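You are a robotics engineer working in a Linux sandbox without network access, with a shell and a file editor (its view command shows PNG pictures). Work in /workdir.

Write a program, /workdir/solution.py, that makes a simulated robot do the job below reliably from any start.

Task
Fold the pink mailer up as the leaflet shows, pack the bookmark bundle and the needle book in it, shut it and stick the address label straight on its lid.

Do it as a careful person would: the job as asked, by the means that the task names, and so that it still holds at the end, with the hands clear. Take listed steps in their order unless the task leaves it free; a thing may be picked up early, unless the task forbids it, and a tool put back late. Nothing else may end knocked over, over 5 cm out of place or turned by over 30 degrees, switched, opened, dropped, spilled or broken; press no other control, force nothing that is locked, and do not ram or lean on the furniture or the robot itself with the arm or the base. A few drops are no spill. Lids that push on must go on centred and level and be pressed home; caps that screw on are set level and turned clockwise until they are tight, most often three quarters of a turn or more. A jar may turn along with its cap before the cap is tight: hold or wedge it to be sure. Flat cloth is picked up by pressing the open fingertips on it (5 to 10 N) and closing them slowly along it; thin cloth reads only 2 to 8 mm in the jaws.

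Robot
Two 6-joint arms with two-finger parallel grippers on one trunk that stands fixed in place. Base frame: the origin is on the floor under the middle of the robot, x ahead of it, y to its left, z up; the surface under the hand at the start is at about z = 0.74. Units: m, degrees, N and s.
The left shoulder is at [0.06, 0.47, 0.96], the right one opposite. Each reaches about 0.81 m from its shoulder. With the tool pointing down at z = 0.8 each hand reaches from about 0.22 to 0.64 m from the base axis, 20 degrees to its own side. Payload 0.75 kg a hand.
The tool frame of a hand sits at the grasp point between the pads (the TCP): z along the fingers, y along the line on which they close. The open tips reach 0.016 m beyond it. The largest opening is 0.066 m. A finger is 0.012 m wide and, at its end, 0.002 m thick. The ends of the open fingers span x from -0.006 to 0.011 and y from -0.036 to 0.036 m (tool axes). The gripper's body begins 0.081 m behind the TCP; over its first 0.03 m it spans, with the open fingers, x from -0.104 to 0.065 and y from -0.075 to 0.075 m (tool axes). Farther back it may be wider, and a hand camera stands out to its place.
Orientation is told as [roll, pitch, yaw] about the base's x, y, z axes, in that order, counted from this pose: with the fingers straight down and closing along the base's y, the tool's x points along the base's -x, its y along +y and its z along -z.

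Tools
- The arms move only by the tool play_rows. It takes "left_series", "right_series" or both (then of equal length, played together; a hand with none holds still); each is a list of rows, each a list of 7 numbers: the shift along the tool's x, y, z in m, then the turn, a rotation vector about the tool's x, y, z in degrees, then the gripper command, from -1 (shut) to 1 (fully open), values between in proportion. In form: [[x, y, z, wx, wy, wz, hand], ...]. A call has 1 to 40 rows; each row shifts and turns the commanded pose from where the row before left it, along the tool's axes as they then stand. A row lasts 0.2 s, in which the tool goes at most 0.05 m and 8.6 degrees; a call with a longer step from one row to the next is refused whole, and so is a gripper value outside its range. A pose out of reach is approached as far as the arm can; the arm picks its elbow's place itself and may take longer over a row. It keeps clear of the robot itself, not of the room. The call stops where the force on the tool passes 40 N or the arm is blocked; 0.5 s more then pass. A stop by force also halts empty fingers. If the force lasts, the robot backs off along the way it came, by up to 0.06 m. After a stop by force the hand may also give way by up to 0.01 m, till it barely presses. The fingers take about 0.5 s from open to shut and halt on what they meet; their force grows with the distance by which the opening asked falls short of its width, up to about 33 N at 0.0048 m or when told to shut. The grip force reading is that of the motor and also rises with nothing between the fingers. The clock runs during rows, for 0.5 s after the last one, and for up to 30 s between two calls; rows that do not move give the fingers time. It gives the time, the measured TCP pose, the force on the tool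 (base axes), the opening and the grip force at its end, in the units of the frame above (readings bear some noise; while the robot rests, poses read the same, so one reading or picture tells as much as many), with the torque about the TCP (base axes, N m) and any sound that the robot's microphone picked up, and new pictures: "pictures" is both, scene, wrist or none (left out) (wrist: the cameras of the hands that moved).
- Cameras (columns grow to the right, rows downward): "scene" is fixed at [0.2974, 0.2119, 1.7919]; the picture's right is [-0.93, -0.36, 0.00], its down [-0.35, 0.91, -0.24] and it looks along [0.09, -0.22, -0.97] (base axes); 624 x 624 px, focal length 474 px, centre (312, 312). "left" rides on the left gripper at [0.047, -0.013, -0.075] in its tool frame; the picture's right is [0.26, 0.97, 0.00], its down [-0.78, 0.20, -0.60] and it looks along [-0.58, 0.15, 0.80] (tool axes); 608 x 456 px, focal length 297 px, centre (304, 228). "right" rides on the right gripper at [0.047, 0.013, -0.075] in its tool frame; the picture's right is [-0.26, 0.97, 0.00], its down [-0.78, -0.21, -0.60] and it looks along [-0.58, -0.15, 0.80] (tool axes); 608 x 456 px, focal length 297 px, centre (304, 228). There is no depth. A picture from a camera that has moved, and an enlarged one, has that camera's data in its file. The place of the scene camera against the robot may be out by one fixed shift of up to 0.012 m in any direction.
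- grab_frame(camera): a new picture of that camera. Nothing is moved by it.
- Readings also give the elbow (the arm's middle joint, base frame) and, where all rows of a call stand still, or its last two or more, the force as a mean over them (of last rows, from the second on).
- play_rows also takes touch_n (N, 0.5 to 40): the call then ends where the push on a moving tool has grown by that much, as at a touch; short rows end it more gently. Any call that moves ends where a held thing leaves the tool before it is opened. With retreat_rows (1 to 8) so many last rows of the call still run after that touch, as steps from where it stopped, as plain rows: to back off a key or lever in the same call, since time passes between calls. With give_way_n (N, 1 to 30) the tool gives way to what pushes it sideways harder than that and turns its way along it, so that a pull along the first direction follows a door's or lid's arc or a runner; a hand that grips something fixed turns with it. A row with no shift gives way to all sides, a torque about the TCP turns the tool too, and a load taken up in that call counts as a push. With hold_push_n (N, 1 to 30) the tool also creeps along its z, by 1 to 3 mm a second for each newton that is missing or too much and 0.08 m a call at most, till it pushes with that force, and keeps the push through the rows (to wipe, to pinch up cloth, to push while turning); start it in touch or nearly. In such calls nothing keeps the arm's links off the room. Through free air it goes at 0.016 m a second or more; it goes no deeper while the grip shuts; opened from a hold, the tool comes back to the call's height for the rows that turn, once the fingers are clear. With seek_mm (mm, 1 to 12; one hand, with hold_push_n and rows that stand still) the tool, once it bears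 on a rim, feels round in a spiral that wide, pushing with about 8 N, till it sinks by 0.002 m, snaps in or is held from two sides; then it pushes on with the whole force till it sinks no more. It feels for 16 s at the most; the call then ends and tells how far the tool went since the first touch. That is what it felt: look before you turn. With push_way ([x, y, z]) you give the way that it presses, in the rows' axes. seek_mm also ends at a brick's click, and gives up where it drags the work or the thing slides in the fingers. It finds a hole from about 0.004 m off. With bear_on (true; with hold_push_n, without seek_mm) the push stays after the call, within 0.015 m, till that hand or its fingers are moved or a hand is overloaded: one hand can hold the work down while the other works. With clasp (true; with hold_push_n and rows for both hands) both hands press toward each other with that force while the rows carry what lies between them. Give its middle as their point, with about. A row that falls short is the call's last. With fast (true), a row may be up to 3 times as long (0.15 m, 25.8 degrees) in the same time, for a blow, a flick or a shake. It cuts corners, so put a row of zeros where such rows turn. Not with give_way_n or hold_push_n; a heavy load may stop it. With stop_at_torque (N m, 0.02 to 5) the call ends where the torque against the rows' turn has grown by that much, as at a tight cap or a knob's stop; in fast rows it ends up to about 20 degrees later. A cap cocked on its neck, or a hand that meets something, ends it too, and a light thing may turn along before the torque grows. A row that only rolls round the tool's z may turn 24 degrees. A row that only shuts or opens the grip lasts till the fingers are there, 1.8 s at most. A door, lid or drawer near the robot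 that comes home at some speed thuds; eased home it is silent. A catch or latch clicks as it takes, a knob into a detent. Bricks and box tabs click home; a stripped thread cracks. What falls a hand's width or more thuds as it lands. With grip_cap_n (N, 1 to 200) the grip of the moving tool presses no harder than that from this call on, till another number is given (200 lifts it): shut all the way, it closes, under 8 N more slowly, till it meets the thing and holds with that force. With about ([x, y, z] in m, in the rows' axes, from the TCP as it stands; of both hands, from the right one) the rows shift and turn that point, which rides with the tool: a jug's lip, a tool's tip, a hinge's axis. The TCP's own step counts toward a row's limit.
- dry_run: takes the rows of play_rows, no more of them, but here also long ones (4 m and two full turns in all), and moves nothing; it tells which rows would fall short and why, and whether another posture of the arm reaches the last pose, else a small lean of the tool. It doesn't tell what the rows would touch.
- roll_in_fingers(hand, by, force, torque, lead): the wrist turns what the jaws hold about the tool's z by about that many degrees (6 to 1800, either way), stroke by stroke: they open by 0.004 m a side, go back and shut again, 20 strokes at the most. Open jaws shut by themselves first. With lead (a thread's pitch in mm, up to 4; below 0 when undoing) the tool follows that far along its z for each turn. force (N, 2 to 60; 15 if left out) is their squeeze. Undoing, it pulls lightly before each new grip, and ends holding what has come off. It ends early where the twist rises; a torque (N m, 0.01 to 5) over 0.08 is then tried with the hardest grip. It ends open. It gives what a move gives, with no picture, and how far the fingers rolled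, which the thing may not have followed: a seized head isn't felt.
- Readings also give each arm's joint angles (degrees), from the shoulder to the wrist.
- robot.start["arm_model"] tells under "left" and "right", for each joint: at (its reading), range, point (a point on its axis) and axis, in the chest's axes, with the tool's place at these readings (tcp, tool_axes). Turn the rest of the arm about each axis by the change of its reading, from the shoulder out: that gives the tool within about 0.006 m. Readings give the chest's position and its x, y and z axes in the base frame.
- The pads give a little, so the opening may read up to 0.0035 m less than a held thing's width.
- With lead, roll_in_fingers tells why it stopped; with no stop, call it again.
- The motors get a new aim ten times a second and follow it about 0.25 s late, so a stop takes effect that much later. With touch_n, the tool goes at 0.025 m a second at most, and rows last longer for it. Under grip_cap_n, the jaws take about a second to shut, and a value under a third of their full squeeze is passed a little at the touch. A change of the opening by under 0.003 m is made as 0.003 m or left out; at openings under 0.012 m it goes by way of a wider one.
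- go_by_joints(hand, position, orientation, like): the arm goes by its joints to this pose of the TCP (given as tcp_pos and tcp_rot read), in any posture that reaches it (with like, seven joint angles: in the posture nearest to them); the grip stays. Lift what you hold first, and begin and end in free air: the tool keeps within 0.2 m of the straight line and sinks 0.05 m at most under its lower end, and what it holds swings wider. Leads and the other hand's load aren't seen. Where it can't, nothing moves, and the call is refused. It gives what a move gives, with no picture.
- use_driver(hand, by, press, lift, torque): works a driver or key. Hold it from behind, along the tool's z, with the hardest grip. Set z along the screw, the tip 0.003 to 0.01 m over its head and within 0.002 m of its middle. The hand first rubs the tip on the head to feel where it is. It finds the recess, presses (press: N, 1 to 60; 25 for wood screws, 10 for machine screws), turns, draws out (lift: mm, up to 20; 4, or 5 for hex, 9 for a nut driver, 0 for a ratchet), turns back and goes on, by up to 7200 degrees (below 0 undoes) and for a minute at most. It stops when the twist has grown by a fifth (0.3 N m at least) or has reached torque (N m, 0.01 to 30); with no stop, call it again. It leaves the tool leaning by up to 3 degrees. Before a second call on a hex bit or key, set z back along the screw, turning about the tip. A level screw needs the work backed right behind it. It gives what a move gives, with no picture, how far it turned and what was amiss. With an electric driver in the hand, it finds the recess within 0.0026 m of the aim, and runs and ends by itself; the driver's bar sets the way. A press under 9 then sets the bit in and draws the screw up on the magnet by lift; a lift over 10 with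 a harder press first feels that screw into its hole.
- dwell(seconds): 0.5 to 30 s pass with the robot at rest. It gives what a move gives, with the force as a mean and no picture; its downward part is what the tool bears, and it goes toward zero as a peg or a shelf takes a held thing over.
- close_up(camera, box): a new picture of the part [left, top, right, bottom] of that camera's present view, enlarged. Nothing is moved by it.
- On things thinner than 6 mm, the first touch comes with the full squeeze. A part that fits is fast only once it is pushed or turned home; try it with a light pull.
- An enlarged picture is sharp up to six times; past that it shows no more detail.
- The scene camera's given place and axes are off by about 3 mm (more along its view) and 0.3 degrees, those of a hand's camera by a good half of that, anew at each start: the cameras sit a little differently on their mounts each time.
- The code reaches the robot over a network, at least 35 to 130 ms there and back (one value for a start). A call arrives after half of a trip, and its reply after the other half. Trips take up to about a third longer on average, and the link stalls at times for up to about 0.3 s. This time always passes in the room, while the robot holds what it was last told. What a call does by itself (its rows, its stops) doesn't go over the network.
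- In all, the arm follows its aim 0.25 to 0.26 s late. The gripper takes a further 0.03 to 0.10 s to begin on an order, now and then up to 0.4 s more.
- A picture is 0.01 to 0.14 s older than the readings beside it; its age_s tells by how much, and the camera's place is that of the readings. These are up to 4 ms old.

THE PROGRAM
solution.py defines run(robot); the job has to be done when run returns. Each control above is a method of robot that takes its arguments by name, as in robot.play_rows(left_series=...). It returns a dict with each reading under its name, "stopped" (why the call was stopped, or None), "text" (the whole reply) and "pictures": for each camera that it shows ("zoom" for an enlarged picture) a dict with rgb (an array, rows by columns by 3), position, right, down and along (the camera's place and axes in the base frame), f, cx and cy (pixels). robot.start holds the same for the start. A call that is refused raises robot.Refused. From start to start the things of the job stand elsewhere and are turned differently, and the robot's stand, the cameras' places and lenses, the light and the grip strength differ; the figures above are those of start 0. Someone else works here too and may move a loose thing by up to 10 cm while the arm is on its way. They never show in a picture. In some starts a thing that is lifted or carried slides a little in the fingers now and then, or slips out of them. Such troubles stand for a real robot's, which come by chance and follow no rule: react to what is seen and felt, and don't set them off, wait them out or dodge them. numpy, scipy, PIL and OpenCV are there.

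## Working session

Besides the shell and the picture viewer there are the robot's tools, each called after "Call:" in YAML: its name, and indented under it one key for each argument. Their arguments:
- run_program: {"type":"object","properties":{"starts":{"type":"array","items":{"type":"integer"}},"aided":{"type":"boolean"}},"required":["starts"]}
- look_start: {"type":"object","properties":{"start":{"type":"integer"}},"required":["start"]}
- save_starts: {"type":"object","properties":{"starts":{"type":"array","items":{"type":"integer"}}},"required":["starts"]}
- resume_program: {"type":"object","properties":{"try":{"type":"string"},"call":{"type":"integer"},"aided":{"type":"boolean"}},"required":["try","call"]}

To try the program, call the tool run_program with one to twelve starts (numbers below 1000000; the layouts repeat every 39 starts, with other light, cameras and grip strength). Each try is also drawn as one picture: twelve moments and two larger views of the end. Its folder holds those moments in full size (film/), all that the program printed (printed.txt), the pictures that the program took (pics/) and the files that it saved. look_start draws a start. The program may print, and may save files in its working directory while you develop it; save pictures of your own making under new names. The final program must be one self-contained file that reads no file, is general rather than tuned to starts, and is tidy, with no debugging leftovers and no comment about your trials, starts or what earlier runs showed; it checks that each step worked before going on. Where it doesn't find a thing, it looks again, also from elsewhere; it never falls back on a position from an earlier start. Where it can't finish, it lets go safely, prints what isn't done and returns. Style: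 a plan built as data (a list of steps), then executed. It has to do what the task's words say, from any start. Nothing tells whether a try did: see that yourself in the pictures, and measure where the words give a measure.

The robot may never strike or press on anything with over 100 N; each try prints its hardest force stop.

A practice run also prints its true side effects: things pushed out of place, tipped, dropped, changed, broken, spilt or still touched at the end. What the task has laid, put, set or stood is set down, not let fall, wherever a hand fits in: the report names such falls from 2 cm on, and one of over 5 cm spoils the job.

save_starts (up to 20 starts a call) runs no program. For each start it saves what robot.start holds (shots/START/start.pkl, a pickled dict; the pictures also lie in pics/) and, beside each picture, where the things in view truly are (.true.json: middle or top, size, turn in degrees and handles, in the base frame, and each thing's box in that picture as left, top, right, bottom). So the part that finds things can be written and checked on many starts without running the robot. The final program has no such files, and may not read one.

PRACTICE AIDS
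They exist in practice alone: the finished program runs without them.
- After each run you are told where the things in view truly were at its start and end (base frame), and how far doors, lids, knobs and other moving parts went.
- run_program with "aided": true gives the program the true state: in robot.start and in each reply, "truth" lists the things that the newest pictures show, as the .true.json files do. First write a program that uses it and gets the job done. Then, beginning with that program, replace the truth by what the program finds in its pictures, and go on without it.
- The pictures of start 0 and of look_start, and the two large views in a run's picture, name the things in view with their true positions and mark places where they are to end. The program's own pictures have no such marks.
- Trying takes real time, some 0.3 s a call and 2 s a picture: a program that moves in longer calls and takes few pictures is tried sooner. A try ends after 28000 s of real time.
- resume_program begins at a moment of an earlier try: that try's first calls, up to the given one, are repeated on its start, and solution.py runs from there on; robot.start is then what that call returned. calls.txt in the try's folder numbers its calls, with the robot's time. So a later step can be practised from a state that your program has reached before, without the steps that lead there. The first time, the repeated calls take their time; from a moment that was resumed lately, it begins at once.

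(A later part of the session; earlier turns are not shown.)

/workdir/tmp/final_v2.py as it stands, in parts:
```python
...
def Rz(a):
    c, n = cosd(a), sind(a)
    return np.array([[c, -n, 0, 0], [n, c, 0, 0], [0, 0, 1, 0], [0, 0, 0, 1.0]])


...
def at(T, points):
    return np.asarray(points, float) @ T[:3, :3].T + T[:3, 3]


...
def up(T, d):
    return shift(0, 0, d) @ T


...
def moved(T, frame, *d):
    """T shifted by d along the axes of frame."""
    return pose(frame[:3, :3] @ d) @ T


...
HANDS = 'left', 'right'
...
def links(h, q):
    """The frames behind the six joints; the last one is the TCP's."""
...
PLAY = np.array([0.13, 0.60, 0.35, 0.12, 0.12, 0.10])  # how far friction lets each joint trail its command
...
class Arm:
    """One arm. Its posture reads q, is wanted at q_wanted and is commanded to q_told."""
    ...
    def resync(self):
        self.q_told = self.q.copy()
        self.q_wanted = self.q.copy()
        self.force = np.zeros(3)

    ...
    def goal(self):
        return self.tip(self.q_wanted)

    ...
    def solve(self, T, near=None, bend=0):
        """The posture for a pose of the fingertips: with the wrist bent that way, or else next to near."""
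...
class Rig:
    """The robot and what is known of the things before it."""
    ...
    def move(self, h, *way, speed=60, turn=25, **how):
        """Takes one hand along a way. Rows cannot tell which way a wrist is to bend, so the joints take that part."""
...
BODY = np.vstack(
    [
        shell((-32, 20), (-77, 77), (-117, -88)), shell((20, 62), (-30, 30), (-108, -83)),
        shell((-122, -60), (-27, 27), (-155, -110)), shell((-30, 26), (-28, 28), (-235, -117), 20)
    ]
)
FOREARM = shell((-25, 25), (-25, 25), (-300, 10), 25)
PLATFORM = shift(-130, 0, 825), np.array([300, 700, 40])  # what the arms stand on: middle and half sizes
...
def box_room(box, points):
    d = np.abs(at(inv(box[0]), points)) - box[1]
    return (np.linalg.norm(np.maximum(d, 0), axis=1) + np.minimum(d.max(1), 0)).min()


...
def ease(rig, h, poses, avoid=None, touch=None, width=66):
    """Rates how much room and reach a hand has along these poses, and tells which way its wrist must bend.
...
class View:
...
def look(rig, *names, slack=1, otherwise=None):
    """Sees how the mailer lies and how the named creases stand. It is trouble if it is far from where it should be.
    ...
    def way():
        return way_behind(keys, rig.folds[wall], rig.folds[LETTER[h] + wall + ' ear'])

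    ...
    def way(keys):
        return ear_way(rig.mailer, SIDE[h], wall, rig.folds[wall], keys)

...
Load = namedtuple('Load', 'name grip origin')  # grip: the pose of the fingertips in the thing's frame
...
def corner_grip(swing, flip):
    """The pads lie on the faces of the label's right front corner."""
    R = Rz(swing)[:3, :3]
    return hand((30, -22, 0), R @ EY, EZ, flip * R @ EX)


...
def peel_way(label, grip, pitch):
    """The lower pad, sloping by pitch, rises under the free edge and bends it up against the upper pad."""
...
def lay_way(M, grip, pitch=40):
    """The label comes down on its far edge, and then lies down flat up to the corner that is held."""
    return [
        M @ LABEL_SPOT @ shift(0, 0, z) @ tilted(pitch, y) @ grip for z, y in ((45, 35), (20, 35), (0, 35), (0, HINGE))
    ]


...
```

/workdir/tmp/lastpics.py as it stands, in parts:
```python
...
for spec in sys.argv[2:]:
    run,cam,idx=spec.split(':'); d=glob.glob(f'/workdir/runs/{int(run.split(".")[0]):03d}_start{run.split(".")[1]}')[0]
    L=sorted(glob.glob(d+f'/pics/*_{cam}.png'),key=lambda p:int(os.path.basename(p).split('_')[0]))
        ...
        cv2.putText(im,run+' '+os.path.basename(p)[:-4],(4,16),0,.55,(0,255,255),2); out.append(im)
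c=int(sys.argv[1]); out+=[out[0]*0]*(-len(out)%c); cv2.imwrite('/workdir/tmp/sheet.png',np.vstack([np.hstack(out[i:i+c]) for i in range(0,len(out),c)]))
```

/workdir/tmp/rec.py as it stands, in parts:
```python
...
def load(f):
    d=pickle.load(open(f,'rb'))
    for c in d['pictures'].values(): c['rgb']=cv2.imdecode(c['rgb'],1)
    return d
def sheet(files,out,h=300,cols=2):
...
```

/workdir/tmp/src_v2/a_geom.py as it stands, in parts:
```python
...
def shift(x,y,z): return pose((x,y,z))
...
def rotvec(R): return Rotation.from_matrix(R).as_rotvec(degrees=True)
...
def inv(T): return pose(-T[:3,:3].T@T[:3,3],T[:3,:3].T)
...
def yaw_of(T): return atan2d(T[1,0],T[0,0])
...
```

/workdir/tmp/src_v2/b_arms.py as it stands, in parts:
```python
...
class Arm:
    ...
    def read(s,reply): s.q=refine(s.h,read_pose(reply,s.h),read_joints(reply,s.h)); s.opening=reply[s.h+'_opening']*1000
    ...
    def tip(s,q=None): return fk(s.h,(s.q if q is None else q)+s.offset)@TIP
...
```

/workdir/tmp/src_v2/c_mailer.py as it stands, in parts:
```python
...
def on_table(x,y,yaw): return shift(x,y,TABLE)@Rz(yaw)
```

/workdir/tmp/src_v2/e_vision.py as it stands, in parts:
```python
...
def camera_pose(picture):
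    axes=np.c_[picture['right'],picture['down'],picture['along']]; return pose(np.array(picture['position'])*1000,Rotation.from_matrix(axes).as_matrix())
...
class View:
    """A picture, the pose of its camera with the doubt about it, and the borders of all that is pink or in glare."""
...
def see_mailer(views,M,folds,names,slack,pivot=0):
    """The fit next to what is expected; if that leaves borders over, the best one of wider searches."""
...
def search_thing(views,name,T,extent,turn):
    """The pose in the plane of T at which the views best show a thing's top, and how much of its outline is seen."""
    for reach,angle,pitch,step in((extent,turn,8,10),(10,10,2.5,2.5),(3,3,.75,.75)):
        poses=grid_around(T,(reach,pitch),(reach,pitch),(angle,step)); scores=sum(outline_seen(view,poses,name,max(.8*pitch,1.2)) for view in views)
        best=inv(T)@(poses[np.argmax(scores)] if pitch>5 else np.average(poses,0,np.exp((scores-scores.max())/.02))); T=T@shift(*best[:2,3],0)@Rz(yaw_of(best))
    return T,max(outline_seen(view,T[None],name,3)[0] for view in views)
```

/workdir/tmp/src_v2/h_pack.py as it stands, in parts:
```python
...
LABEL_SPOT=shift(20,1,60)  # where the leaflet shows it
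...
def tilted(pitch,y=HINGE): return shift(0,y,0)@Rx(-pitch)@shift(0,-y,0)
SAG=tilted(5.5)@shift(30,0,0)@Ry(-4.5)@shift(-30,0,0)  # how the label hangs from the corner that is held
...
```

```bash
cd /workdir && cat > tmp/pp.py <<'E'
"""python3 tmp/pp.py cols RUN.START:name,name ... -> tmp/sheet.png"""
import sys,glob,cv2,numpy as np
out=[]
for spec in sys.argv[2:]:
    run,names=spec.split(':'); d=glob.glob(f'/workdir/runs/{int(run.split(".")[0]):03d}_start{run.split(".")[1]}')[0]
    for n in names.split(','):
        im=cv2.imread(f'{d}/pics/{n}.png') if '/' not in n else cv2.imread(f'{d}/{n}.png'); s=min(560/im.shape[1],420/im.shape[0]); im=cv2.resize(im,None,fx=s,fy=s,interpolation=cv2.INTER_AREA); im=np.pad(im,((0,420-im.shape[0]),(0,560-im.shape[1]),(0,0)))
        cv2.putText(im,run+' '+n,(4,16),0,.55,(0,255,255),2); out.append(im)
c=int(sys.argv[1]); out+=[out[0]*0]*(-len(out)%c); cv2.imwrite('/workdir/tmp/sheet.png',np.vstack([np.hstack(out[i:i+c]) for i in range(0,len(out),c)]))
E
ls runs/108_start181/pics | grep png | sort -n | tail -34 | tr '\n' ' '; echo; ls runs/107_start190/pics | grep png | sort -n | sed -n 60,100p | tr '\n' ' '
```

```text
910_zoom.png 911_right.png 915_right.png 927_left.png 928_zoom.png 929_left.png 930_zoom.png 931_left.png 934_zoom.png 935_left.png 938_zoom.png 939_left.png 940_zoom.png 941_left.png 942_zoom.png 943_left.png 946_zoom.png 947_left.png 950_zoom.png 951_left.png 952_zoom.png 953_left.png 972_left.png 973_zoom.png 974_left.png 975_right.png 976_zoom.png 977_left.png 993_left.png 994_zoom.png 995_left.png 996_right.png 997_zoom.png 998_left.png 
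132_zoom.png 133_left.png 134_right.png 140_zoom.png 141_left.png 142_right.png 147_zoom.png 148_left.png 149_right.png 150_zoom.png 152_left.png 153_right.png 154_zoom.png 155_left.png 156_right.png 164_zoom.png 165_left.png 166_right.png 173_zoom.png 174_left.png 175_right.png 180_zoom.png 181_left.png 182_right.png 187_zoom.png 188_left.png 189_right.png 191_zoom.png 192_left.png 193_right.png 201_zoom.png 202_left.png 203_right.png 223_zoom.png 224_left.png 225_right.png 227_zoom.png 228_left.png 229_right.png 230_zoom.png 231_left.png 
```

```bash
cd /workdir && python3 tmp/pp.py 3 108.181:929_left,941_left,953_left,928_zoom,940_zoom,952_zoom && cp tmp/sheet.png tmp/a.png && python3 tmp/pp.py 3 107.190:140_zoom,141_left,142_right,147_zoom,148_left,149_right
```

```text
(no output)
```

View /workdir/tmp/a.png

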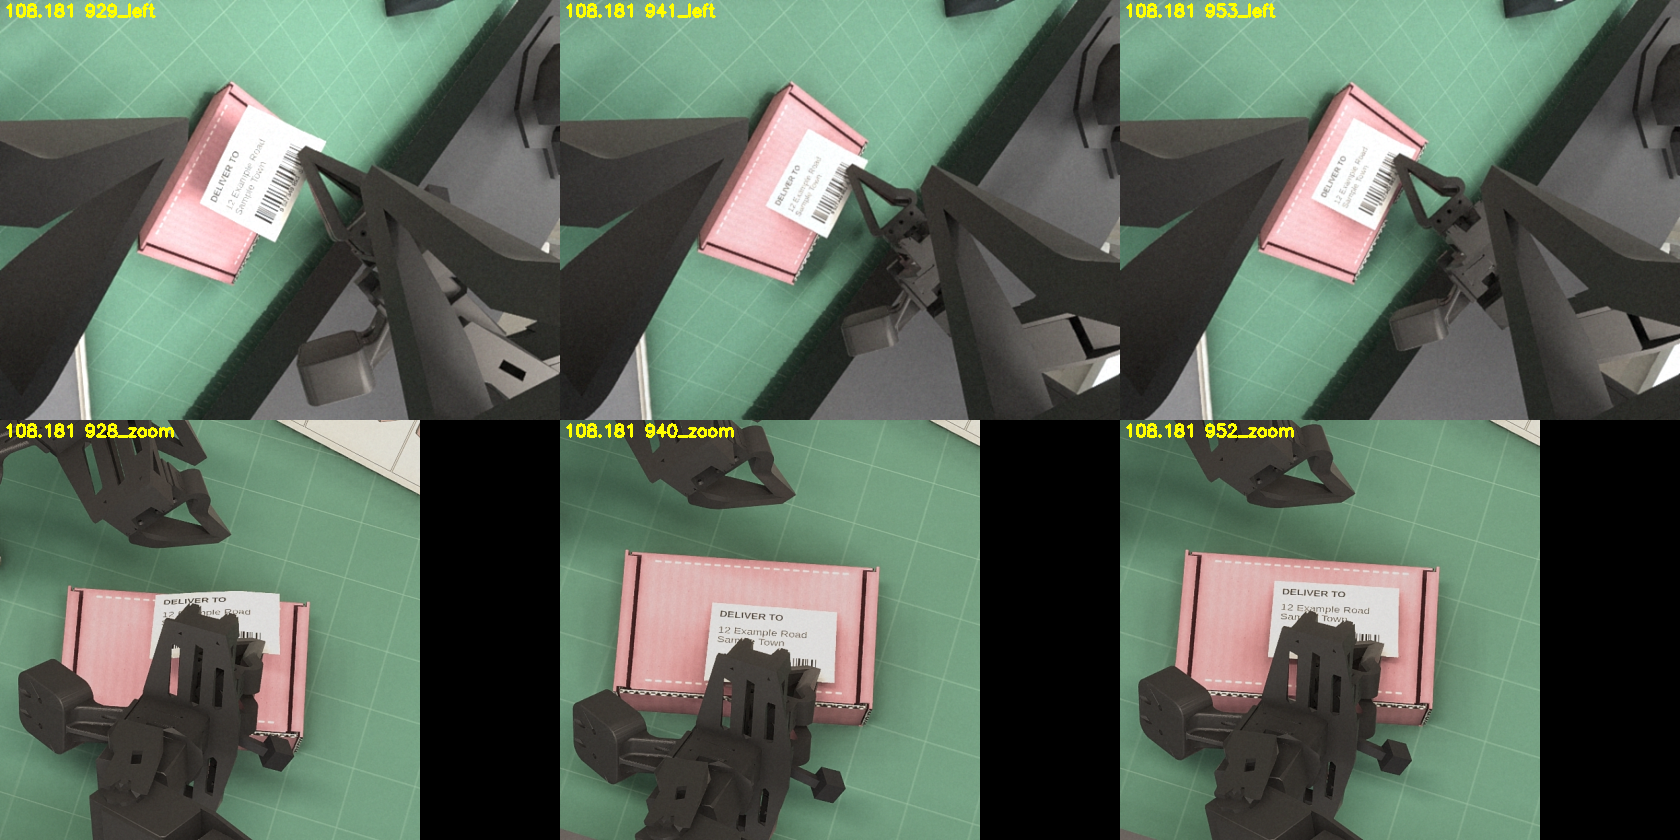

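View /workdir/tmp/sheet.png

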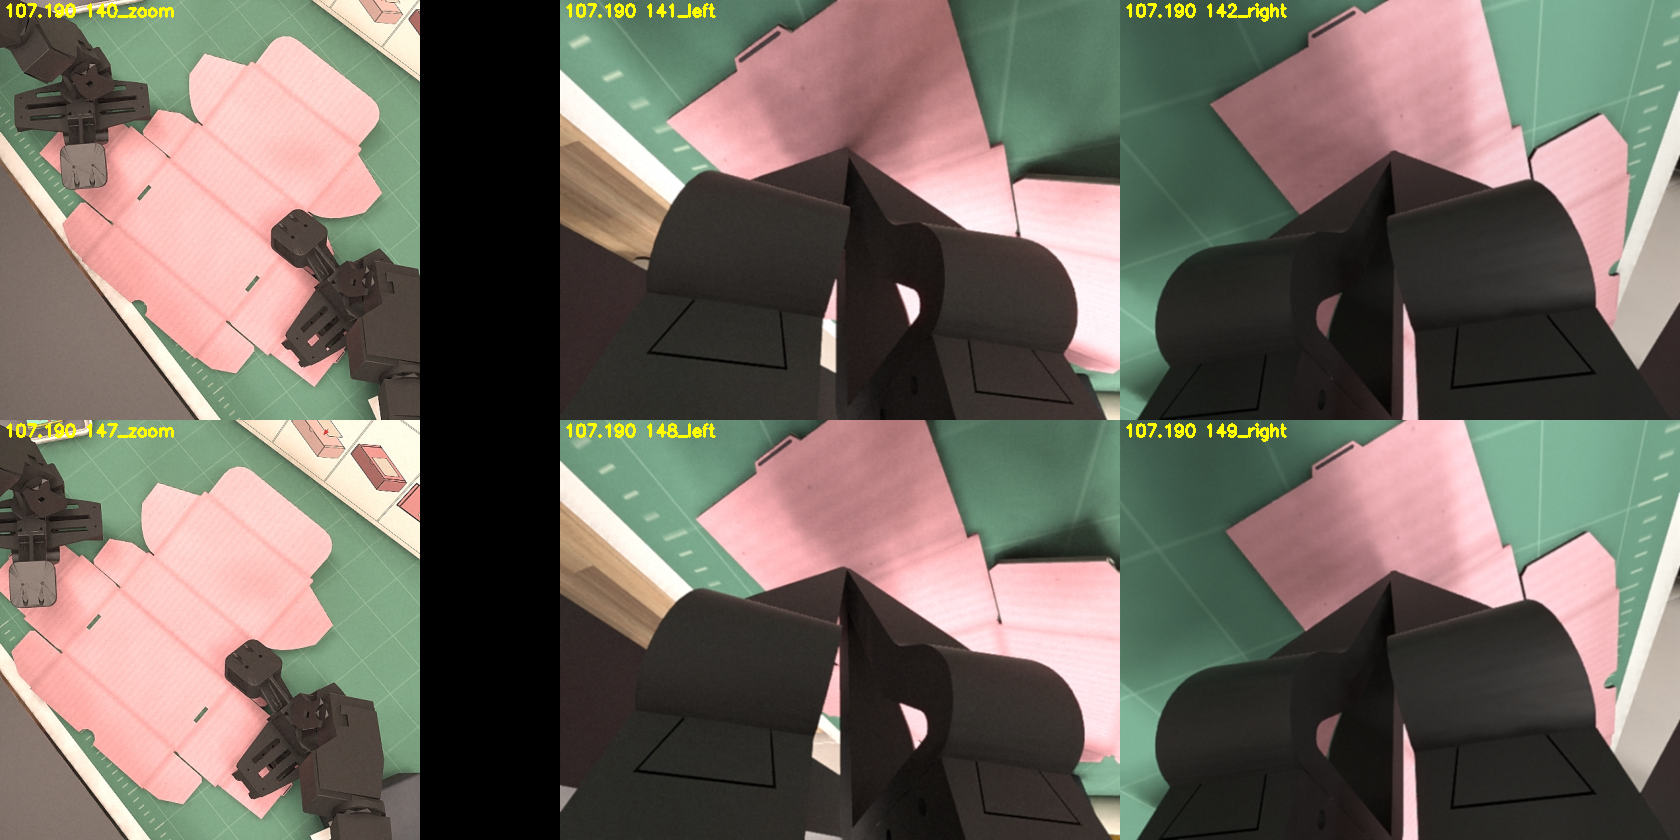

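```bash
cd /workdir && for d in runs/09[5-9]_* runs/10[0-8]_*; do [ -f $d/log.txt ] || continue; grep -q "label plan" $d/log.txt || continue; echo "${d##*/} $(grep 'label plan' $d/log.txt | tail -1| cut -d' ' -f5-) | $(grep -B2 'label held' $d/log.txt | grep -E 'thing label|held' | cut -d' ' -f5- | tr '\n' ' ') | $(grep -B2 'label laid' $d/log.txt | grep -E 'thing label|laid' | cut -d' ' -f5- | tr '\n' ' ') | $(grep 'label on' $d/log.txt | tail -1 | cut -d' ' -f5-)"; done | cut -c1-190
```

```text
099_start102 16 0 1 50 | err(-1.4,8.1,-0.9) z864 46 0.75 (0.9,0.8,4.6)  |  | 1.0 (-2.4,-3.0,-1.9)
099_start39 16 20 1 40 | err(2.8,-0.6,0.3) z861 47 0.65 (6.7,4.4,5.6)  |  | 1.0 (-3.3,-4.9,-2.7)
099_start44 16 0 -1 65 | err(-1.9,4.9,-0.5) z867 46 0.75 (3.5,-1.5,6.2)  |  | 1.0 (-3.2,-3.7,-1.9)
099_start47 16 0 1 50 | err(0.7,2.2,-1.2) z868 47 0.65 (1.0,-6.0,0.2)  |  | 1.0 (-1.8,-3.8,-1.4)
099_start51 16 -20 1 50 | err(2.2,0.2,-3.8) z865 46 0.92 (-1.0,-1.7,-1.0)  |  | 1.0 (-0.8,-4.2,1.2)
099_start53 16 0 -1 50 | err(2.3,3.9,-3.0) z863 46 0.95 (1.1,3.8,1.3)  |  | 0.95 (-1.8,-4.1,0.9)
099_start55 16 0 1 50 | err(2.8,-1.3,-4.0) z863 46 0.57 (0.9,-0.0,1.6)  |  | 1.0 (0.0,-3.8,1.0)
099_start60 16 -20 1 65 | err(-0.9,6.4,-3.5) z866 46 0.9 (-2.2,-2.0,1.2)  |  | 1.0 (-0.7,-4.3,1.0)
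099_start61 16 -20 1 55 | err(4.6,2.1,-3.5) z864 46 0.9 (2.0,-2.3,0.1)  |  | 1.0 (0.9,-3.1,0.5)
099_start70 16 0 1 50 | err(5.8,0.9,-1.6) z866 46 0.75 (-0.8,-1.8,4.3)  |  | 0.98 (-2.0,-0.8,-1.4)
099_start72 16 -20 1 60 | err(4.0,0.2,-3.3) z861 46 0.92 (6.4,-3.7,-1.0)  |  | 0.52 (-1.4,2.1,0.8)
099_start79 11 20 1 35 | err(5.6,3.0,-3.2) z861 46 0.7 (1.4,-0.2,2.2)  |  | 0.9 (-3.8,2.2,1.6)
106_start156 16 -20 1 35 | err(-1.3,-1.7,-1.7) z866 46 0.82 (1.1,1.1,-1.7)  | err(-0.2,0.6,-0.4) z812 5 0.9 (0.9,7.2,1.0)  | 1.0 (0.8,4.3,0.0)
106_start157 16 0 -1 50 | err(5.0,7.2,0.8) z859 46 0.92 (2.9,1.8,-6.7)  | err(4.8,5.2,0.9) z807 3 0.9 (-2.2,2.4,-0.7)  | 1.0 (-2.4,2.5,-1.1)
106_start159 16 -20 1 50 | err(-0.8,-5.9,7.0) z870 47 0.85 (1.2,-0.8,-3.7)  | err(0.4,-1.3,0.6) z809 1 0.85 (1.5,1.5,0.9)  | 1.0 (2.5,-0.3,0.7)
106_start160 16 0 -1 50 | err(2.9,8.3,-0.2) z865 46 0.88 (2.5,-3.4,0.8)  | err(2.5,7.4,0.6) z807 2 0.85 (-0.9,1.6,-0.5)  | 1.0 (-0.8,1.6,-0.4)
106_start162 16 -20 1 50 | err(-3.9,1.9,-1.0) z860 46 0.9 (2.8,0.9,-4.9)  | err(-3.2,3.6,1.1) z807 2 0.75 (-0.0,2.4,0.7)  | 1.0 (-0.0,1.7,0.7)
106_start163 16 0 1 50 | err(-1.3,1.7,-1.8) z864 46 0.95 (5.9,2.8,-0.6)  | err(0.3,0.9,-0.1) z809 4 0.88 (0.5,0.8,0.9)  | 1.0 (0.7,0.0,0.0)
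106_start165 16 0 1 50 | err(-0.1,1.0,-1.0) z865 46 0.92 (-0.4,5.3,0.2)  | err(0.2,-0.7,0.1) z812 9 0.9 (0.7,0.1,-0.8)  | 1.0 (1.6,-1.0,-0.7)
106_start166 16 -20 1 50 | err(-1.6,-3.1,-0.4) z863 46 0.92 (-2.8,-3.7,-4.4)  | err(-2.7,-2.6,1.9) z807 3 0.68 (-0.7,3.7,-0.0)  | 1.0 (-0.7,2.5,-0.6)
106_start168 16 -20 1 50 | err(0.7,-3.0,-1.2) z865 46 0.9 (-1.4,-1.7,-1.9)  | err(1.0,-3.0,0.1) z809 4 0.88 (0.0,-0.0,0.0)  | 1.0 (-0.0,-0.7,-0.0)
106_start169 16 0 1 50 | err(-4.9,5.4,-0.7) z864 46 0.95 (1.8,5.4,-3.2)  | err(-4.0,3.9,0.6) z812 9 0.9 (2.2,1.5,-0.8)  | 1.0 (1.8,-1.1,-1.5)
106_start171 16 -20 1 50 | err(3.2,0.6,-2.1) z862 45 0.95 (0.8,3.0,-1.7)  | err(3.6,0.9,0.4) z809 4 0.95 (-0.7,1.7,0.8)  | 1.0 (-0.1,1.7,-0.0)
106_start172 16 0 1 50 | err(2.2,-2.6,-1.7) z861 46 0.92 (1.7,3.1,1.1)  | err(2.4,-3.7,-0.1) z809 1 0.9 (1.5,-1.2,-0.9)  | 1.0 (1.8,-1.8,-0.7)
108_start174 6 20 1 40 | err(0.2,-5.1,-1.6) z864 46 0.9 (-3.2,-1.4,-0.7)  | err(2.2,-5.8,-0.1) z809 4 0.92 (3.0,1.0,0.4)  | 1.0 (3.6,0.7,-0.4)
108_start181 16 -20 -1 60 | err(0.3,17.7,-0.2) z870 33 0.72 (0.9,22.6,0.5)  | err(-0.7,0.3,-0.5) z819 24 0.65 (-1.3,-19.8,-0.8) err(-1.2,-0.9,-0.6) z819 25 0.62 (-0.4,-1.7,0.2)  | 1.0 (-1.2,
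108_start190 16 0 1 50 | err(-1.4,3.5,-0.9) z868 46 0.9 (0.3,3.6,-1.3)  | err(-1.1,-0.4,0.5) z813 12 0.85 (-0.3,-1.2,-0.6)  | 1.0 (-0.4,-3.0,-0.8)
```

```bash
cd /workdir && cat runs/107_start174/pics/873_left.json | head -30; cat > tmp/r174.py <<'E'
import sys,json,pickle,cv2,numpy as np
sys.path.insert(0,'/workdir/tmp'); import final_v2 as S
from final_v2 import *
st=pickle.load(open('/workdir/runs/108_start174/step21.pkl','rb')); R=st['rig']; A=st['arm']['left']
def pic(n):
    j=json.load(open(f'/workdir/runs/107_start174/pics/{n}.json')); j['rgb']=cv2.imread(f'/workdir/runs/107_start174/pics/{n}.png')[...,::-1].copy(); return j
print(pic('873_left').keys())
E
python3 tmp/r174.py; ls runs/108_start174/rec_08*
```

```text
{"position": [0.4572, 0.0673, 1.0776], "right": [-0.6134, -0.6377, 0.4659], "down": [-0.637, 0.7482, 0.1855], "along": [-0.4669, -0.183, -0.8652], "f": 296.8, "cx": 304.0, "cy": 228.0, "age_s": 0.041}dict_keys(['position', 'right', 'down', 'along', 'f', 'cx', 'cy', 'age_s', 'rgb'])
runs/108_start174/rec_0802_thing.pkl
runs/108_start174/rec_0814_thing.pkl
runs/108_start174/rec_0816_look.pkl
runs/108_start174/rec_0820_look.pkl
runs/108_start174/rec_0824_look.pkl
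runs/108_start174/rec_0826_thing.pkl
runs/108_start174/rec_0852_look.pkl
runs/108_start174/rec_0854_thing.pkl
runs/108_start174/rec_0872_look.pkl
runs/108_start174/rec_0874_thing.pkl
```

```bash
cd /workdir && cat >> tmp/r174.py <<'E'
rec=pickle.load(open('/workdir/runs/108_start174/rec_0814_thing.pkl','rb')); p,T,d=rec['views'][1]; corr=T@inv(camera_pose(p))
def views(z,l): return [View(pic(z+'_zoom'),R['scene_pose'],(.5,.03)),View(pic(l+'_left'),corr@camera_pose(pic(l+'_left')),(1.5,.4))]
def diff(A,B): D=inv(A)@B; return '(%.1f,%.1f,%.1f)'%(D[0,3],D[1,3],yaw_of(D))
M=on_table(366+2,39-5,-80)
for z,l in(('874','875'),('878','879'),('882','883'),('886','887'),('890','891')):
    for slack in(1,10):
        f=see_mailer(views(z,l),M,R['folds'],(),slack); print(z,slack,diff(M,f.mailer),round(f.explained),round(f.stray))
M=f.mailer
E=M@LABEL_SPOT@shift(0,0,45)@tilted(40,35)@SAG
V=views('872','873')
for name in('label','shaded label'):
    for vs in(V,V[:1],V[1:]):
        F,s=search_thing(vs,name,E,24,20); print(name,len(vs),diff(E,F),round(s,2))
out=[]
for v,n in zip(V,('872_zoom','873_left')):
    im=pic(n)['rgb'][...,::-1].copy(); m=im.copy(); m[v.masks['white']]=(255,0,0); m2=im.copy(); m2[v.masks['pale']]=(0,0,255)
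    for x in(im,m,m2): out.append(cv2.resize(x,(560,420)))
cv2.imwrite('tmp/sheet.png',np.vstack([np.hstack(out[:3]),np.hstack(out[3:])]))
E
python3 tmp/r174.py
```

```text
dict_keys(['position', 'right', 'down', 'along', 'f', 'cx', 'cy', 'age_s', 'rgb'])
874 1 (-3.9,-5.3,-0.3) 699 16
874 10 (-4.0,-5.3,-0.3) 699 16
878 1 (-4.0,-5.2,-0.3) 732 13
878 10 (-4.0,-5.3,-0.3) 732 13
882 1 (-3.9,-5.6,-0.3) 698 10
882 10 (-4.0,-5.6,-0.3) 666 10
886 1 (-3.9,-5.5,-0.3) 678 10
886 10 (-4.0,-5.6,-0.3) 677 10
890 1 (-4.0,-5.1,-0.3) 678 13
890 10 (-4.0,-5.2,-0.3) 678 13
label 2 (-0.8,-0.3,-2.4) 0.55
label 1 (0.4,4.3,-0.8) 0.48
label 1 (-2.5,-0.4,-3.2) 0.8
shaded label 2 (-0.8,-0.6,-2.3) 0.52
shaded label 1 (1.3,3.2,-3.9) 0.55
shaded label 1 (-2.7,-1.6,-2.3) 0.72
```

```bash
cd /workdir && python3 tmp/pp.py 3 107.174:875_left,879_left,883_left,887_left,891_left,895_left
```

```text
(no output)
```

View /workdir/tmp/sheet.png

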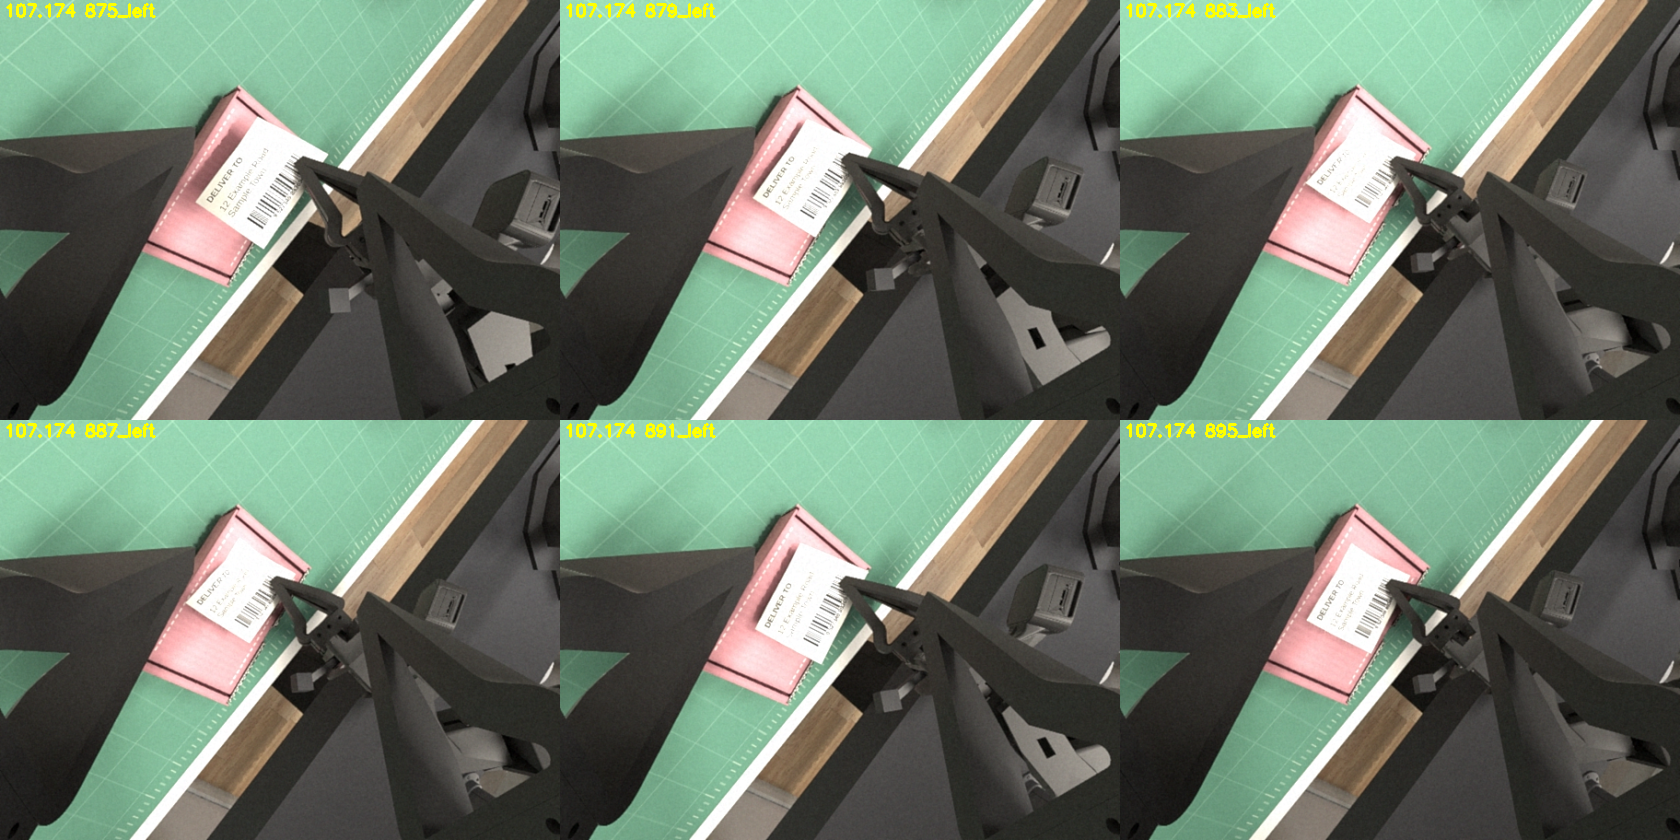

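```bash
cd /workdir && cat > tmp/r174b.py <<'E'
import sys,json,pickle,cv2,numpy as np
sys.path.insert(0,'/workdir/tmp'); import final_v2 as S
from final_v2 import *
np.set_printoptions(precision=0,suppress=True)
def restore(path):
    d=pickle.load(open(path,'rb')); rig=Rig.__new__(Rig); rig.__dict__.update(d['rig']); rig.arm={}
    for h in HANDS:
        a=rig.arm[h]=Arm.__new__(Arm); a.__dict__.update(d['arm'][h])
        if a.carries: a.carries=Load(*a.carries[1:])
    return rig
if __name__=='__main__':
    rig=restore('/workdir/runs/108_start174/step20.pkl'); label=restore('/workdir/runs/108_start174/step21.pkl').arm['right'].carries.origin
    rig.mailer=on_table(362,35,-80.3); h='right'; res=[]
    for pitch in(50,55,45,60,40,65,35,70):
        for swing in(0,-20,20):
            for flip in(1,-1):
                g=corner_grip(swing,flip); way=peel_way(label,g,pitch); P=[way[0].pose,way[1].pose,way[-1].pose,up(way[-1].pose,85)]; L=lay_way(rig.mailer,g)
                r,b=ease(rig,h,P+L,touch='feeder'); res.append((round(r),swing,flip,pitch,b,round(ease(rig,h,P,touch='feeder')[0]),round(ease(rig,h,L)[0])))
    for r in sorted(res,reverse=True)[:8]:
        print(r); g=corner_grip(*r[1:3])
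        for T in lay_way(rig.mailer,g)[1:]: q=rig.arm[h].solve(T,bend=r[4]); print('   ',q,round(box_room(PLATFORM,at(T,BODY))),round(box_room(PLATFORM,at(links(h,q)[3],FOREARM))),links(h,q)[4][:3,3])
E
python3 tmp/r174b.py
```

```text
(36, -20, 1, 70, -1, 36, 37)
    [ 75.  45.  74. 125. -76.   9.] 52 93 [198.  28. 988.]
    [ 75.  47.  74. 124. -74.  11.] 51 75 [198.  28. 968.]
    [ 76.  49.  76. 123. -73.  15.] 37 44 [187.  26. 938.]
(35, -20, 1, 45, -1, 35, 37)
    [ 75.  45.  74. 125. -76.   9.] 52 93 [198.  28. 988.]
    [ 75.  47.  74. 124. -74.  11.] 51 75 [198.  28. 968.]
    [ 76.  49.  76. 123. -73.  15.] 37 44 [187.  26. 938.]
(33, -20, 1, 50, -1, 33, 37)
    [ 75.  45.  74. 125. -76.   9.] 52 93 [198.  28. 988.]
    [ 75.  47.  74. 124. -74.  11.] 51 75 [198.  28. 968.]
    [ 76.  49.  76. 123. -73.  15.] 37 44 [187.  26. 938.]
(32, -20, 1, 55, -1, 32, 37)
    [ 75.  45.  74. 125. -76.   9.] 52 93 [198.  28. 988.]
    [ 75.  47.  74. 124. -74.  11.] 51 75 [198.  28. 968.]
    [ 76.  49.  76. 123. -73.  15.] 37 44 [187.  26. 938.]
(32, -20, -1, 40, 1, 32, 36)
    [ 75.  46.  72. -55.  72.   8.] 53 92 [198.  33. 987.]
    [ 75.  48.  72. -56.  70.  10.] 52 74 [198.  33. 967.]
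    [ 76.  50.  74. -56.  69.  14.] 36 44 [187.  31. 937.]
(31, -20, 1, 65, -1, 31, 37)
    [ 75.  45.  74. 125. -76.   9.] 52 93 [198.  28. 988.]
    [ 75.  47.  74. 124. -74.  11.] 51 75 [198.  28. 968.]
    [ 76.  49.  76. 123. -73.  15.] 37 44 [187.  26. 938.]
(31, -20, 1, 40, -1, 31, 37)
    [ 75.  45.  74. 125. -76.   9.] 52 93 [198.  28. 988.]
    [ 75.  47.  74. 124. -74.  11.] 51 75 [198.  28. 968.]
    [ 76.  49.  76. 123. -73.  15.] 37 44 [187.  26. 938.]
(30, -20, 1, 60, -1, 30, 37)
    [ 75.  45.  74. 125. -76.   9.] 52 93 [198.  28. 988.]
    [ 75.  47.  74. 124. -74.  11.] 51 75 [198.  28. 968.]
    [ 76.  49.  76. 123. -73.  15.] 37 44 [187.  26. 938.]
```

```bash
cd /workdir && cat > solution.py <<'E'
def run(robot):
    print(robot.start['text'])
    for c in ('scene','right'):
        robot.grab_frame(camera=c)
E
```

```text
(no output)
```

Call:
resume_program:
  try: "107_start174"
  call: 826
  aided: true

```text
start 174: the program ran to its end; ended at 1135 s after 2 calls; force stops 0; side effects: order label is still touched; order label does not stay where it was left; picture: runs/109_start174/film.png
truly, at the start (base frame, m): pink mailer middle [0.384, -0.012, 0.741], turned -114.0 degrees; bookmark bundle middle [0.578, 0.332, 0.753], turned -114.0 degrees; pink mailer inside top [0.388, -0.013, 0.743], turned -114.0 degrees; needle book middle [0.484, 0.378, 0.753], turned -120.0 degrees; address label middle [0.388, -0.38, 0.815], turned -71.0 degrees; pink mailer left inner wall middle [0.459, 0.158, 0.741], turned to -0.0 degrees (shut 90.0, open 0.0); pink mailer left wall top middle [0.446, 0.129, 0.741], turned to -0.0 degrees (shut 90.0, open 0.0); pink mailer left front ear middle [0.356, 0.121, 0.741], turned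 to -0.0 degrees (shut 90.0, open 0.0); pink mailer left outer wall middle [0.433, 0.098, 0.741], turned to -0.0 degrees (shut 90.0, open 0.0); pink mailer right front ear middle [0.267, -0.08, 0.741], turned to -0.0 degrees (shut 90.0, open 0.0); pink mailer left back ear middle [0.501, 0.057, 0.741], turned to 0.0 degrees (shut 90.0, open 0.0); pink mailer right outer wall middle [0.335, -0.122, 0.741], turned to -0.0 degrees (shut 90.0, open 0.0); pink mailer right wall top middle [0.322, -0.152, 0.741], turned to -0.0 degrees (shut 90.0, open 0.0); pink mailer front wall middle [0.31, 0.021, 0.741], turned to 0.0 degrees (shut 90.0, open 0.0); white order tray middle [0.529, 0.356, 0.746], turned -116.0 degrees; pink mailer right inner wall middle [0.309, -0.181, 0.741], turned to -0.0 degrees (shut 90.0, open 0.0)
truly, at the end (base frame, m): pink mailer middle [0.367, 0.039, 0.741], turned -80.0 degrees; bookmark bundle middle [0.375, 0.036, 0.751], turned -80.0 degrees; needle book middle [0.374, 0.038, 0.767], turned -80.0 degrees; address label middle [0.379, 0.016, 0.824], turned -96.0 degrees; pink mailer right wall top middle [0.382, -0.047, 0.8], turned to 90.9 degrees (shut 90.0, open 0.0); pink mailer lid middle [0.367, 0.039, 0.798], turned to 91.5 degrees (shut 90.0, open 0.0); pink mailer right inner wall middle [0.381, -0.044, 0.772], turned to 88.4 degrees (shut 90.0, open 0.0); pink mailer right outer wall middle [0.383, -0.051, 0.771], turned to 89.5 degrees (shut 90.0, open 0.0); pink mailer tuck flap middle [0.319, 0.031, 0.77], turned to 88.0 degrees (shut 90.0, open 0.0); pink mailer front wall middle [0.316, 0.03, 0.771], turned to 89.3 degrees (shut 90.0, open 0.0); pink mailer back wall middle [0.417, 0.048, 0.771], turned to 91.1 degrees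 (shut 90.0, open 0.0); pink mailer left wall top middle [0.352, 0.125, 0.8], turned to 93.2 degrees (shut 90.0, open 0.0); pink mailer left inner wall middle [0.353, 0.122, 0.771], turned to 86.1 degrees (shut 90.0, open 0.0); pink mailer left front ear middle [0.323, 0.12, 0.77], turned to 89.4 degrees (shut 90.0, open 0.0); pink mailer left outer wall middle [0.351, 0.129, 0.771], turned to 89.5 degrees (shut 90.0, open 0.0); pink mailer left back ear middle [0.38, 0.13, 0.769], turned to 89.5 degrees (shut 90.0, open 0.0)
truly, parts that move: pink mailer left inner wall turns from 90 (shut) to 0 (open) degrees: -0 at the start, -0 to 116.7 on the way, 86.1 at the end; pink mailer left wall top turns from 90 (shut) to 0 (open) degrees: -0 at the start, -0.9 to 98.4 on the way, 93.2 at the end; pink mailer left front ear turns from 90 (shut) to 0 (open) degrees: -0 at the start, -44.5 to 167.1 on the way, 89.4 at the end; pink mailer left outer wall turns from 90 (shut) to 0 (open) degrees: -0 at the start, -5.9 to 90.7 on the way, 89.5 at the end; pink mailer right front ear turns from 90 (shut) to 0 (open) degrees: -0 at the start, -43.7 to 163 on the way, 89.5 at the end; pink mailer left back ear turns from 90 (shut) to 0 (open) degrees: 0 at the start, -61.3 to 163.6 on the way, 89.5 at the end; pink mailer right outer wall turns from 90 (shut) to 0 (open) degrees: -0 at the start, -6.6 to 90.6 on the way, 89.5 at the end; pink mailer right wall top turns from 90 (shut) to 0 (open) degrees: -0 at the start, -0.5 to 98.3 on the way, 90.9 at the end
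time_s: 1135.1
left_tcp_pos: [0.4182, 0.047, 1.0003]
left_tcp_rot: [24.0, 28.3, 133.5]
left_contact_force: [9.3, -7.0, -0.8]
left_mean force: [8.91, -7.96, -0.51]
left_ft_torque: [-0.03, -0.16, 0.07]
left_opening: 0.0656
left_gripper_force: 0.1
left_joint angles: [40.4, 23.4, 0.0, 76.4, 31.8, 58.7, 156.1]
left_elbow: [0.1921, 0.3582, 1.212]
right_tcp_pos: [0.3427, -0.0247, 0.8289]
right_tcp_rot: [52.6, -10.2, -97.3]
right_contact_force: [-1.2, 1.0, 9.4]
right_mean force: [-0.91, 0.44, 9.52]
right_ft_torque: [-0.22, -0.21, -0.28]
right_opening: 0.0
right_gripper_force: 31.9
right_joint angles: [75.3, 46.7, 0.0, 78.8, 121.4, -69.9, 17.1]
right_elbow: [0.1262, -0.2189, 1.1231]
right joints allow a turn about the tool's z of: [60.0, -190.0]
chest position: [-0.0003, 0.0002, 0.9599]
chest axes: [[1.0, 0.0, 0.0001], [0.0, 1.0, 0.0], [-0.0001, 0.0, 1.0]]
```

```bash
cd /workdir && cp tmp/final_v2.py solution.py
```

```text
(no output)
```

```bash
cd /workdir && ls runs/109_start174 runs/109_start174/pics runs/109_start174/film | tail -30
```

```text
runs/109_start174:
calls.txt
film
film.png
pics
printed.txt
solution.py

runs/109_start174/film:
00_0s.png
01_44s.png
02_82s.png
03_122s.png
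04_174s.png
05_273s.png
06_385s.png
07_551s.png
08_760s.png
09_896s.png
10_1050s.png
11_1135s.png

runs/109_start174/pics:
883_scene.json
883_scene.png
884_right.json
884_right.png
```

View /workdir/runs/109_start174/film.png

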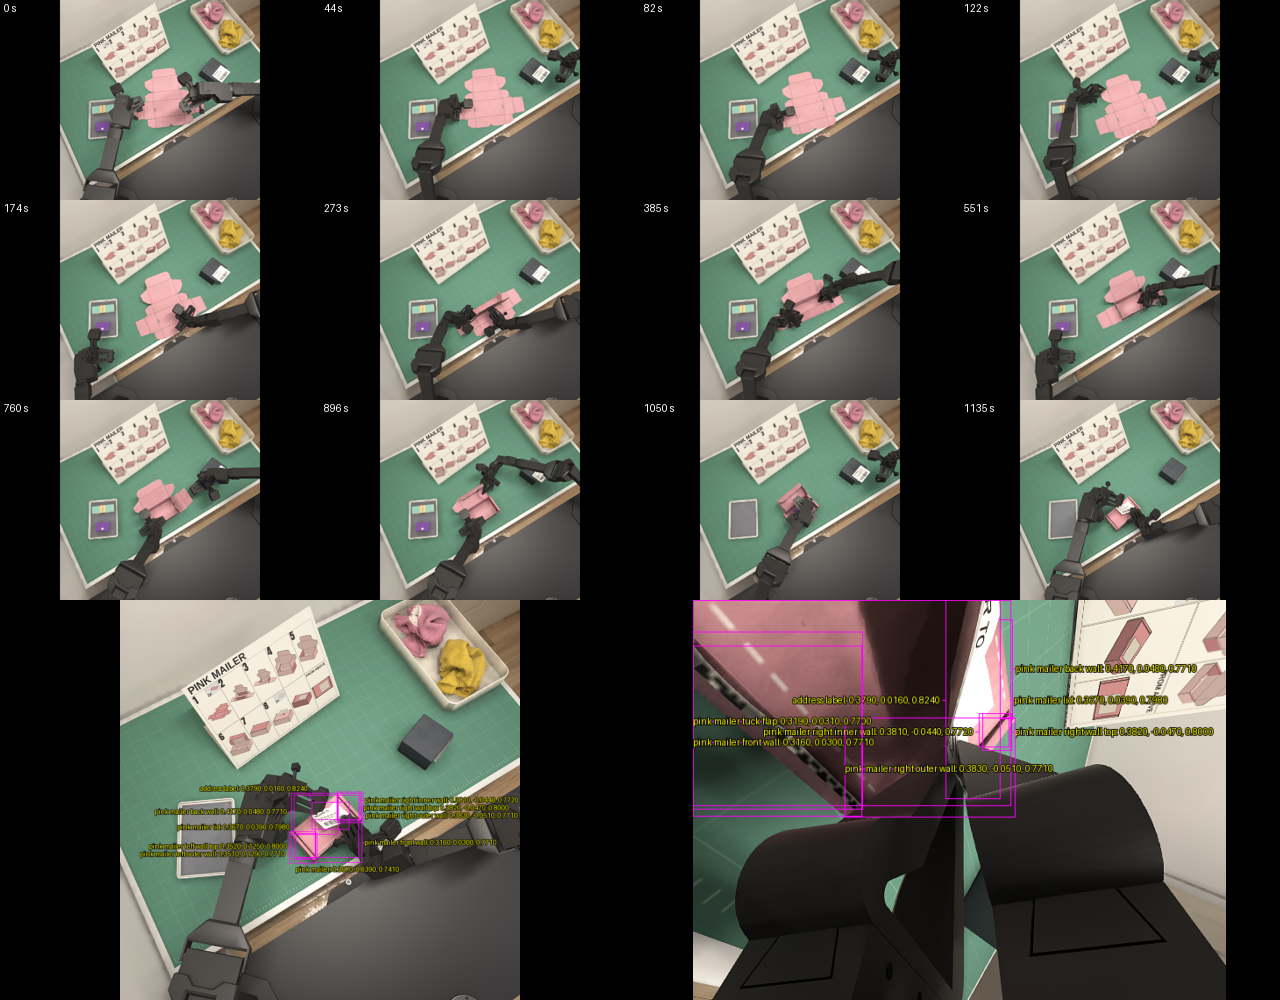

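```bash
cd /workdir && cat > tmp/r174c.py <<'E'
exec(open('/workdir/tmp/r174b.py').read().split("if __name__")[0]); np.set_printoptions(precision=1)
rig=restore('/workdir/runs/108_start174/step21.pkl'); a=rig.arm['right']
r={'right_tcp_pos':[0.3427,-0.0247,0.8289],'right_tcp_rot':[52.6,-10.2,-97.3],'right_joint angles':[75.3,46.7,0.0,78.8,121.4,-69.9,17.1],'right_opening':0}
a.read(r); M=on_table(362,35,-80.3); print(a.offset,a.usual_offset)
for sw in(0,-20):
    W=lay_way(M,corner_grip(sw,1))[-1]; print(sw,(inv(M)@a.tip())[:3,3],(inv(M)@W)[:3,3],M[:3,:3].T@rotvec(a.tip()[:3,:3]@W[:3,:3].T))
E
python3 tmp/r174c.py
```

```text
[ 0.1  0.1 -0.1 -0.7  2.3 -1.6] [ 0.1  0.1 -0.1 -0.7  2.3 -1.6]
0 [ 49.2 -14.8  77.3] [ 50.  -18.5  66.7] [  0.8 -10.4 -13.6]
-20 [ 49.2 -14.8  77.3] [ 50.  -18.5  66.7] [0.9 2.4 1.8]
```

View /workdir/runs/109_start174/pics/884_right.png

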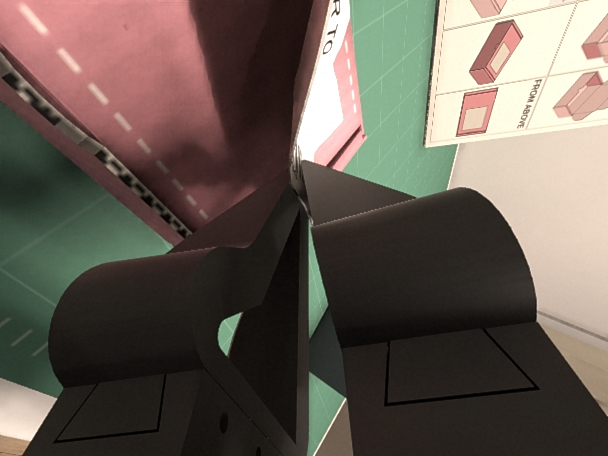

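```bash
cd /workdir && cat > tmp/exp174.py <<'E'
import sys
body=open('/workdir/tmp/final_v2.py').read()
open('/workdir/solution.py','w').write(body+f'''
import pickle
KEYS={sys.argv[1]}
def run(robot):
    d=pickle.load(open('/workdir/runs/108_start174/step21.pkl','rb')); rig=Rig.__new__(Rig); rig.__dict__.update(d['rig']); rig.robot=robot; rig.arm={{}}
    for h in HANDS:
        a=rig.arm[h]=Arm.__new__(Arm); a.__dict__.update(d['arm'][h]); a.read(robot.start); a.resync(); a.q_told=a.q+PLAY*a.heading
    a=rig.arm['right']; a.carries=Load('label',None,None); rig.mailer=on_table(362,35,-80.3); look(rig); M=rig.mailer
    def tell(tag):
        r=robot.grab_frame(camera='left'); t={{x['name']:x for x in r['truth']}}; L,B=t['address label'],t['pink mailer'] if 'pink mailer' in t else dict(centre=[.367,.039,.741],yaw=-80)
        print(tag,'tip',(inv(M)@a.tip())[:3,3].round(1),'label',(Rz(-B['yaw'])[:3,:3]@(np.array(L['centre'])-B['centre'])*1000).round(1),'yaw',round(L['yaw']-B['yaw'],1),'tilt',L.get('tilt'))
    tell('hover'); T=a.goal(); end=moved(T,M,0,-10.88,-49.9)
    for keys,speed in KEYS:
        rig.move('right',*[moved(end,M,0,y,z) for y,z in keys],speed=speed,wait=2); tell(str(keys[-1]))
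''')
E
python3 tmp/exp174.py "[([(10.88,29.9),(0,0)],20),([(10.88,49.9)],60),([(10.88,29.9)],20),([(8,22)],20),([(5,14)],20),([(2.5,7)],20),([(0,0)],20)]"
```

```text
(no output)
```

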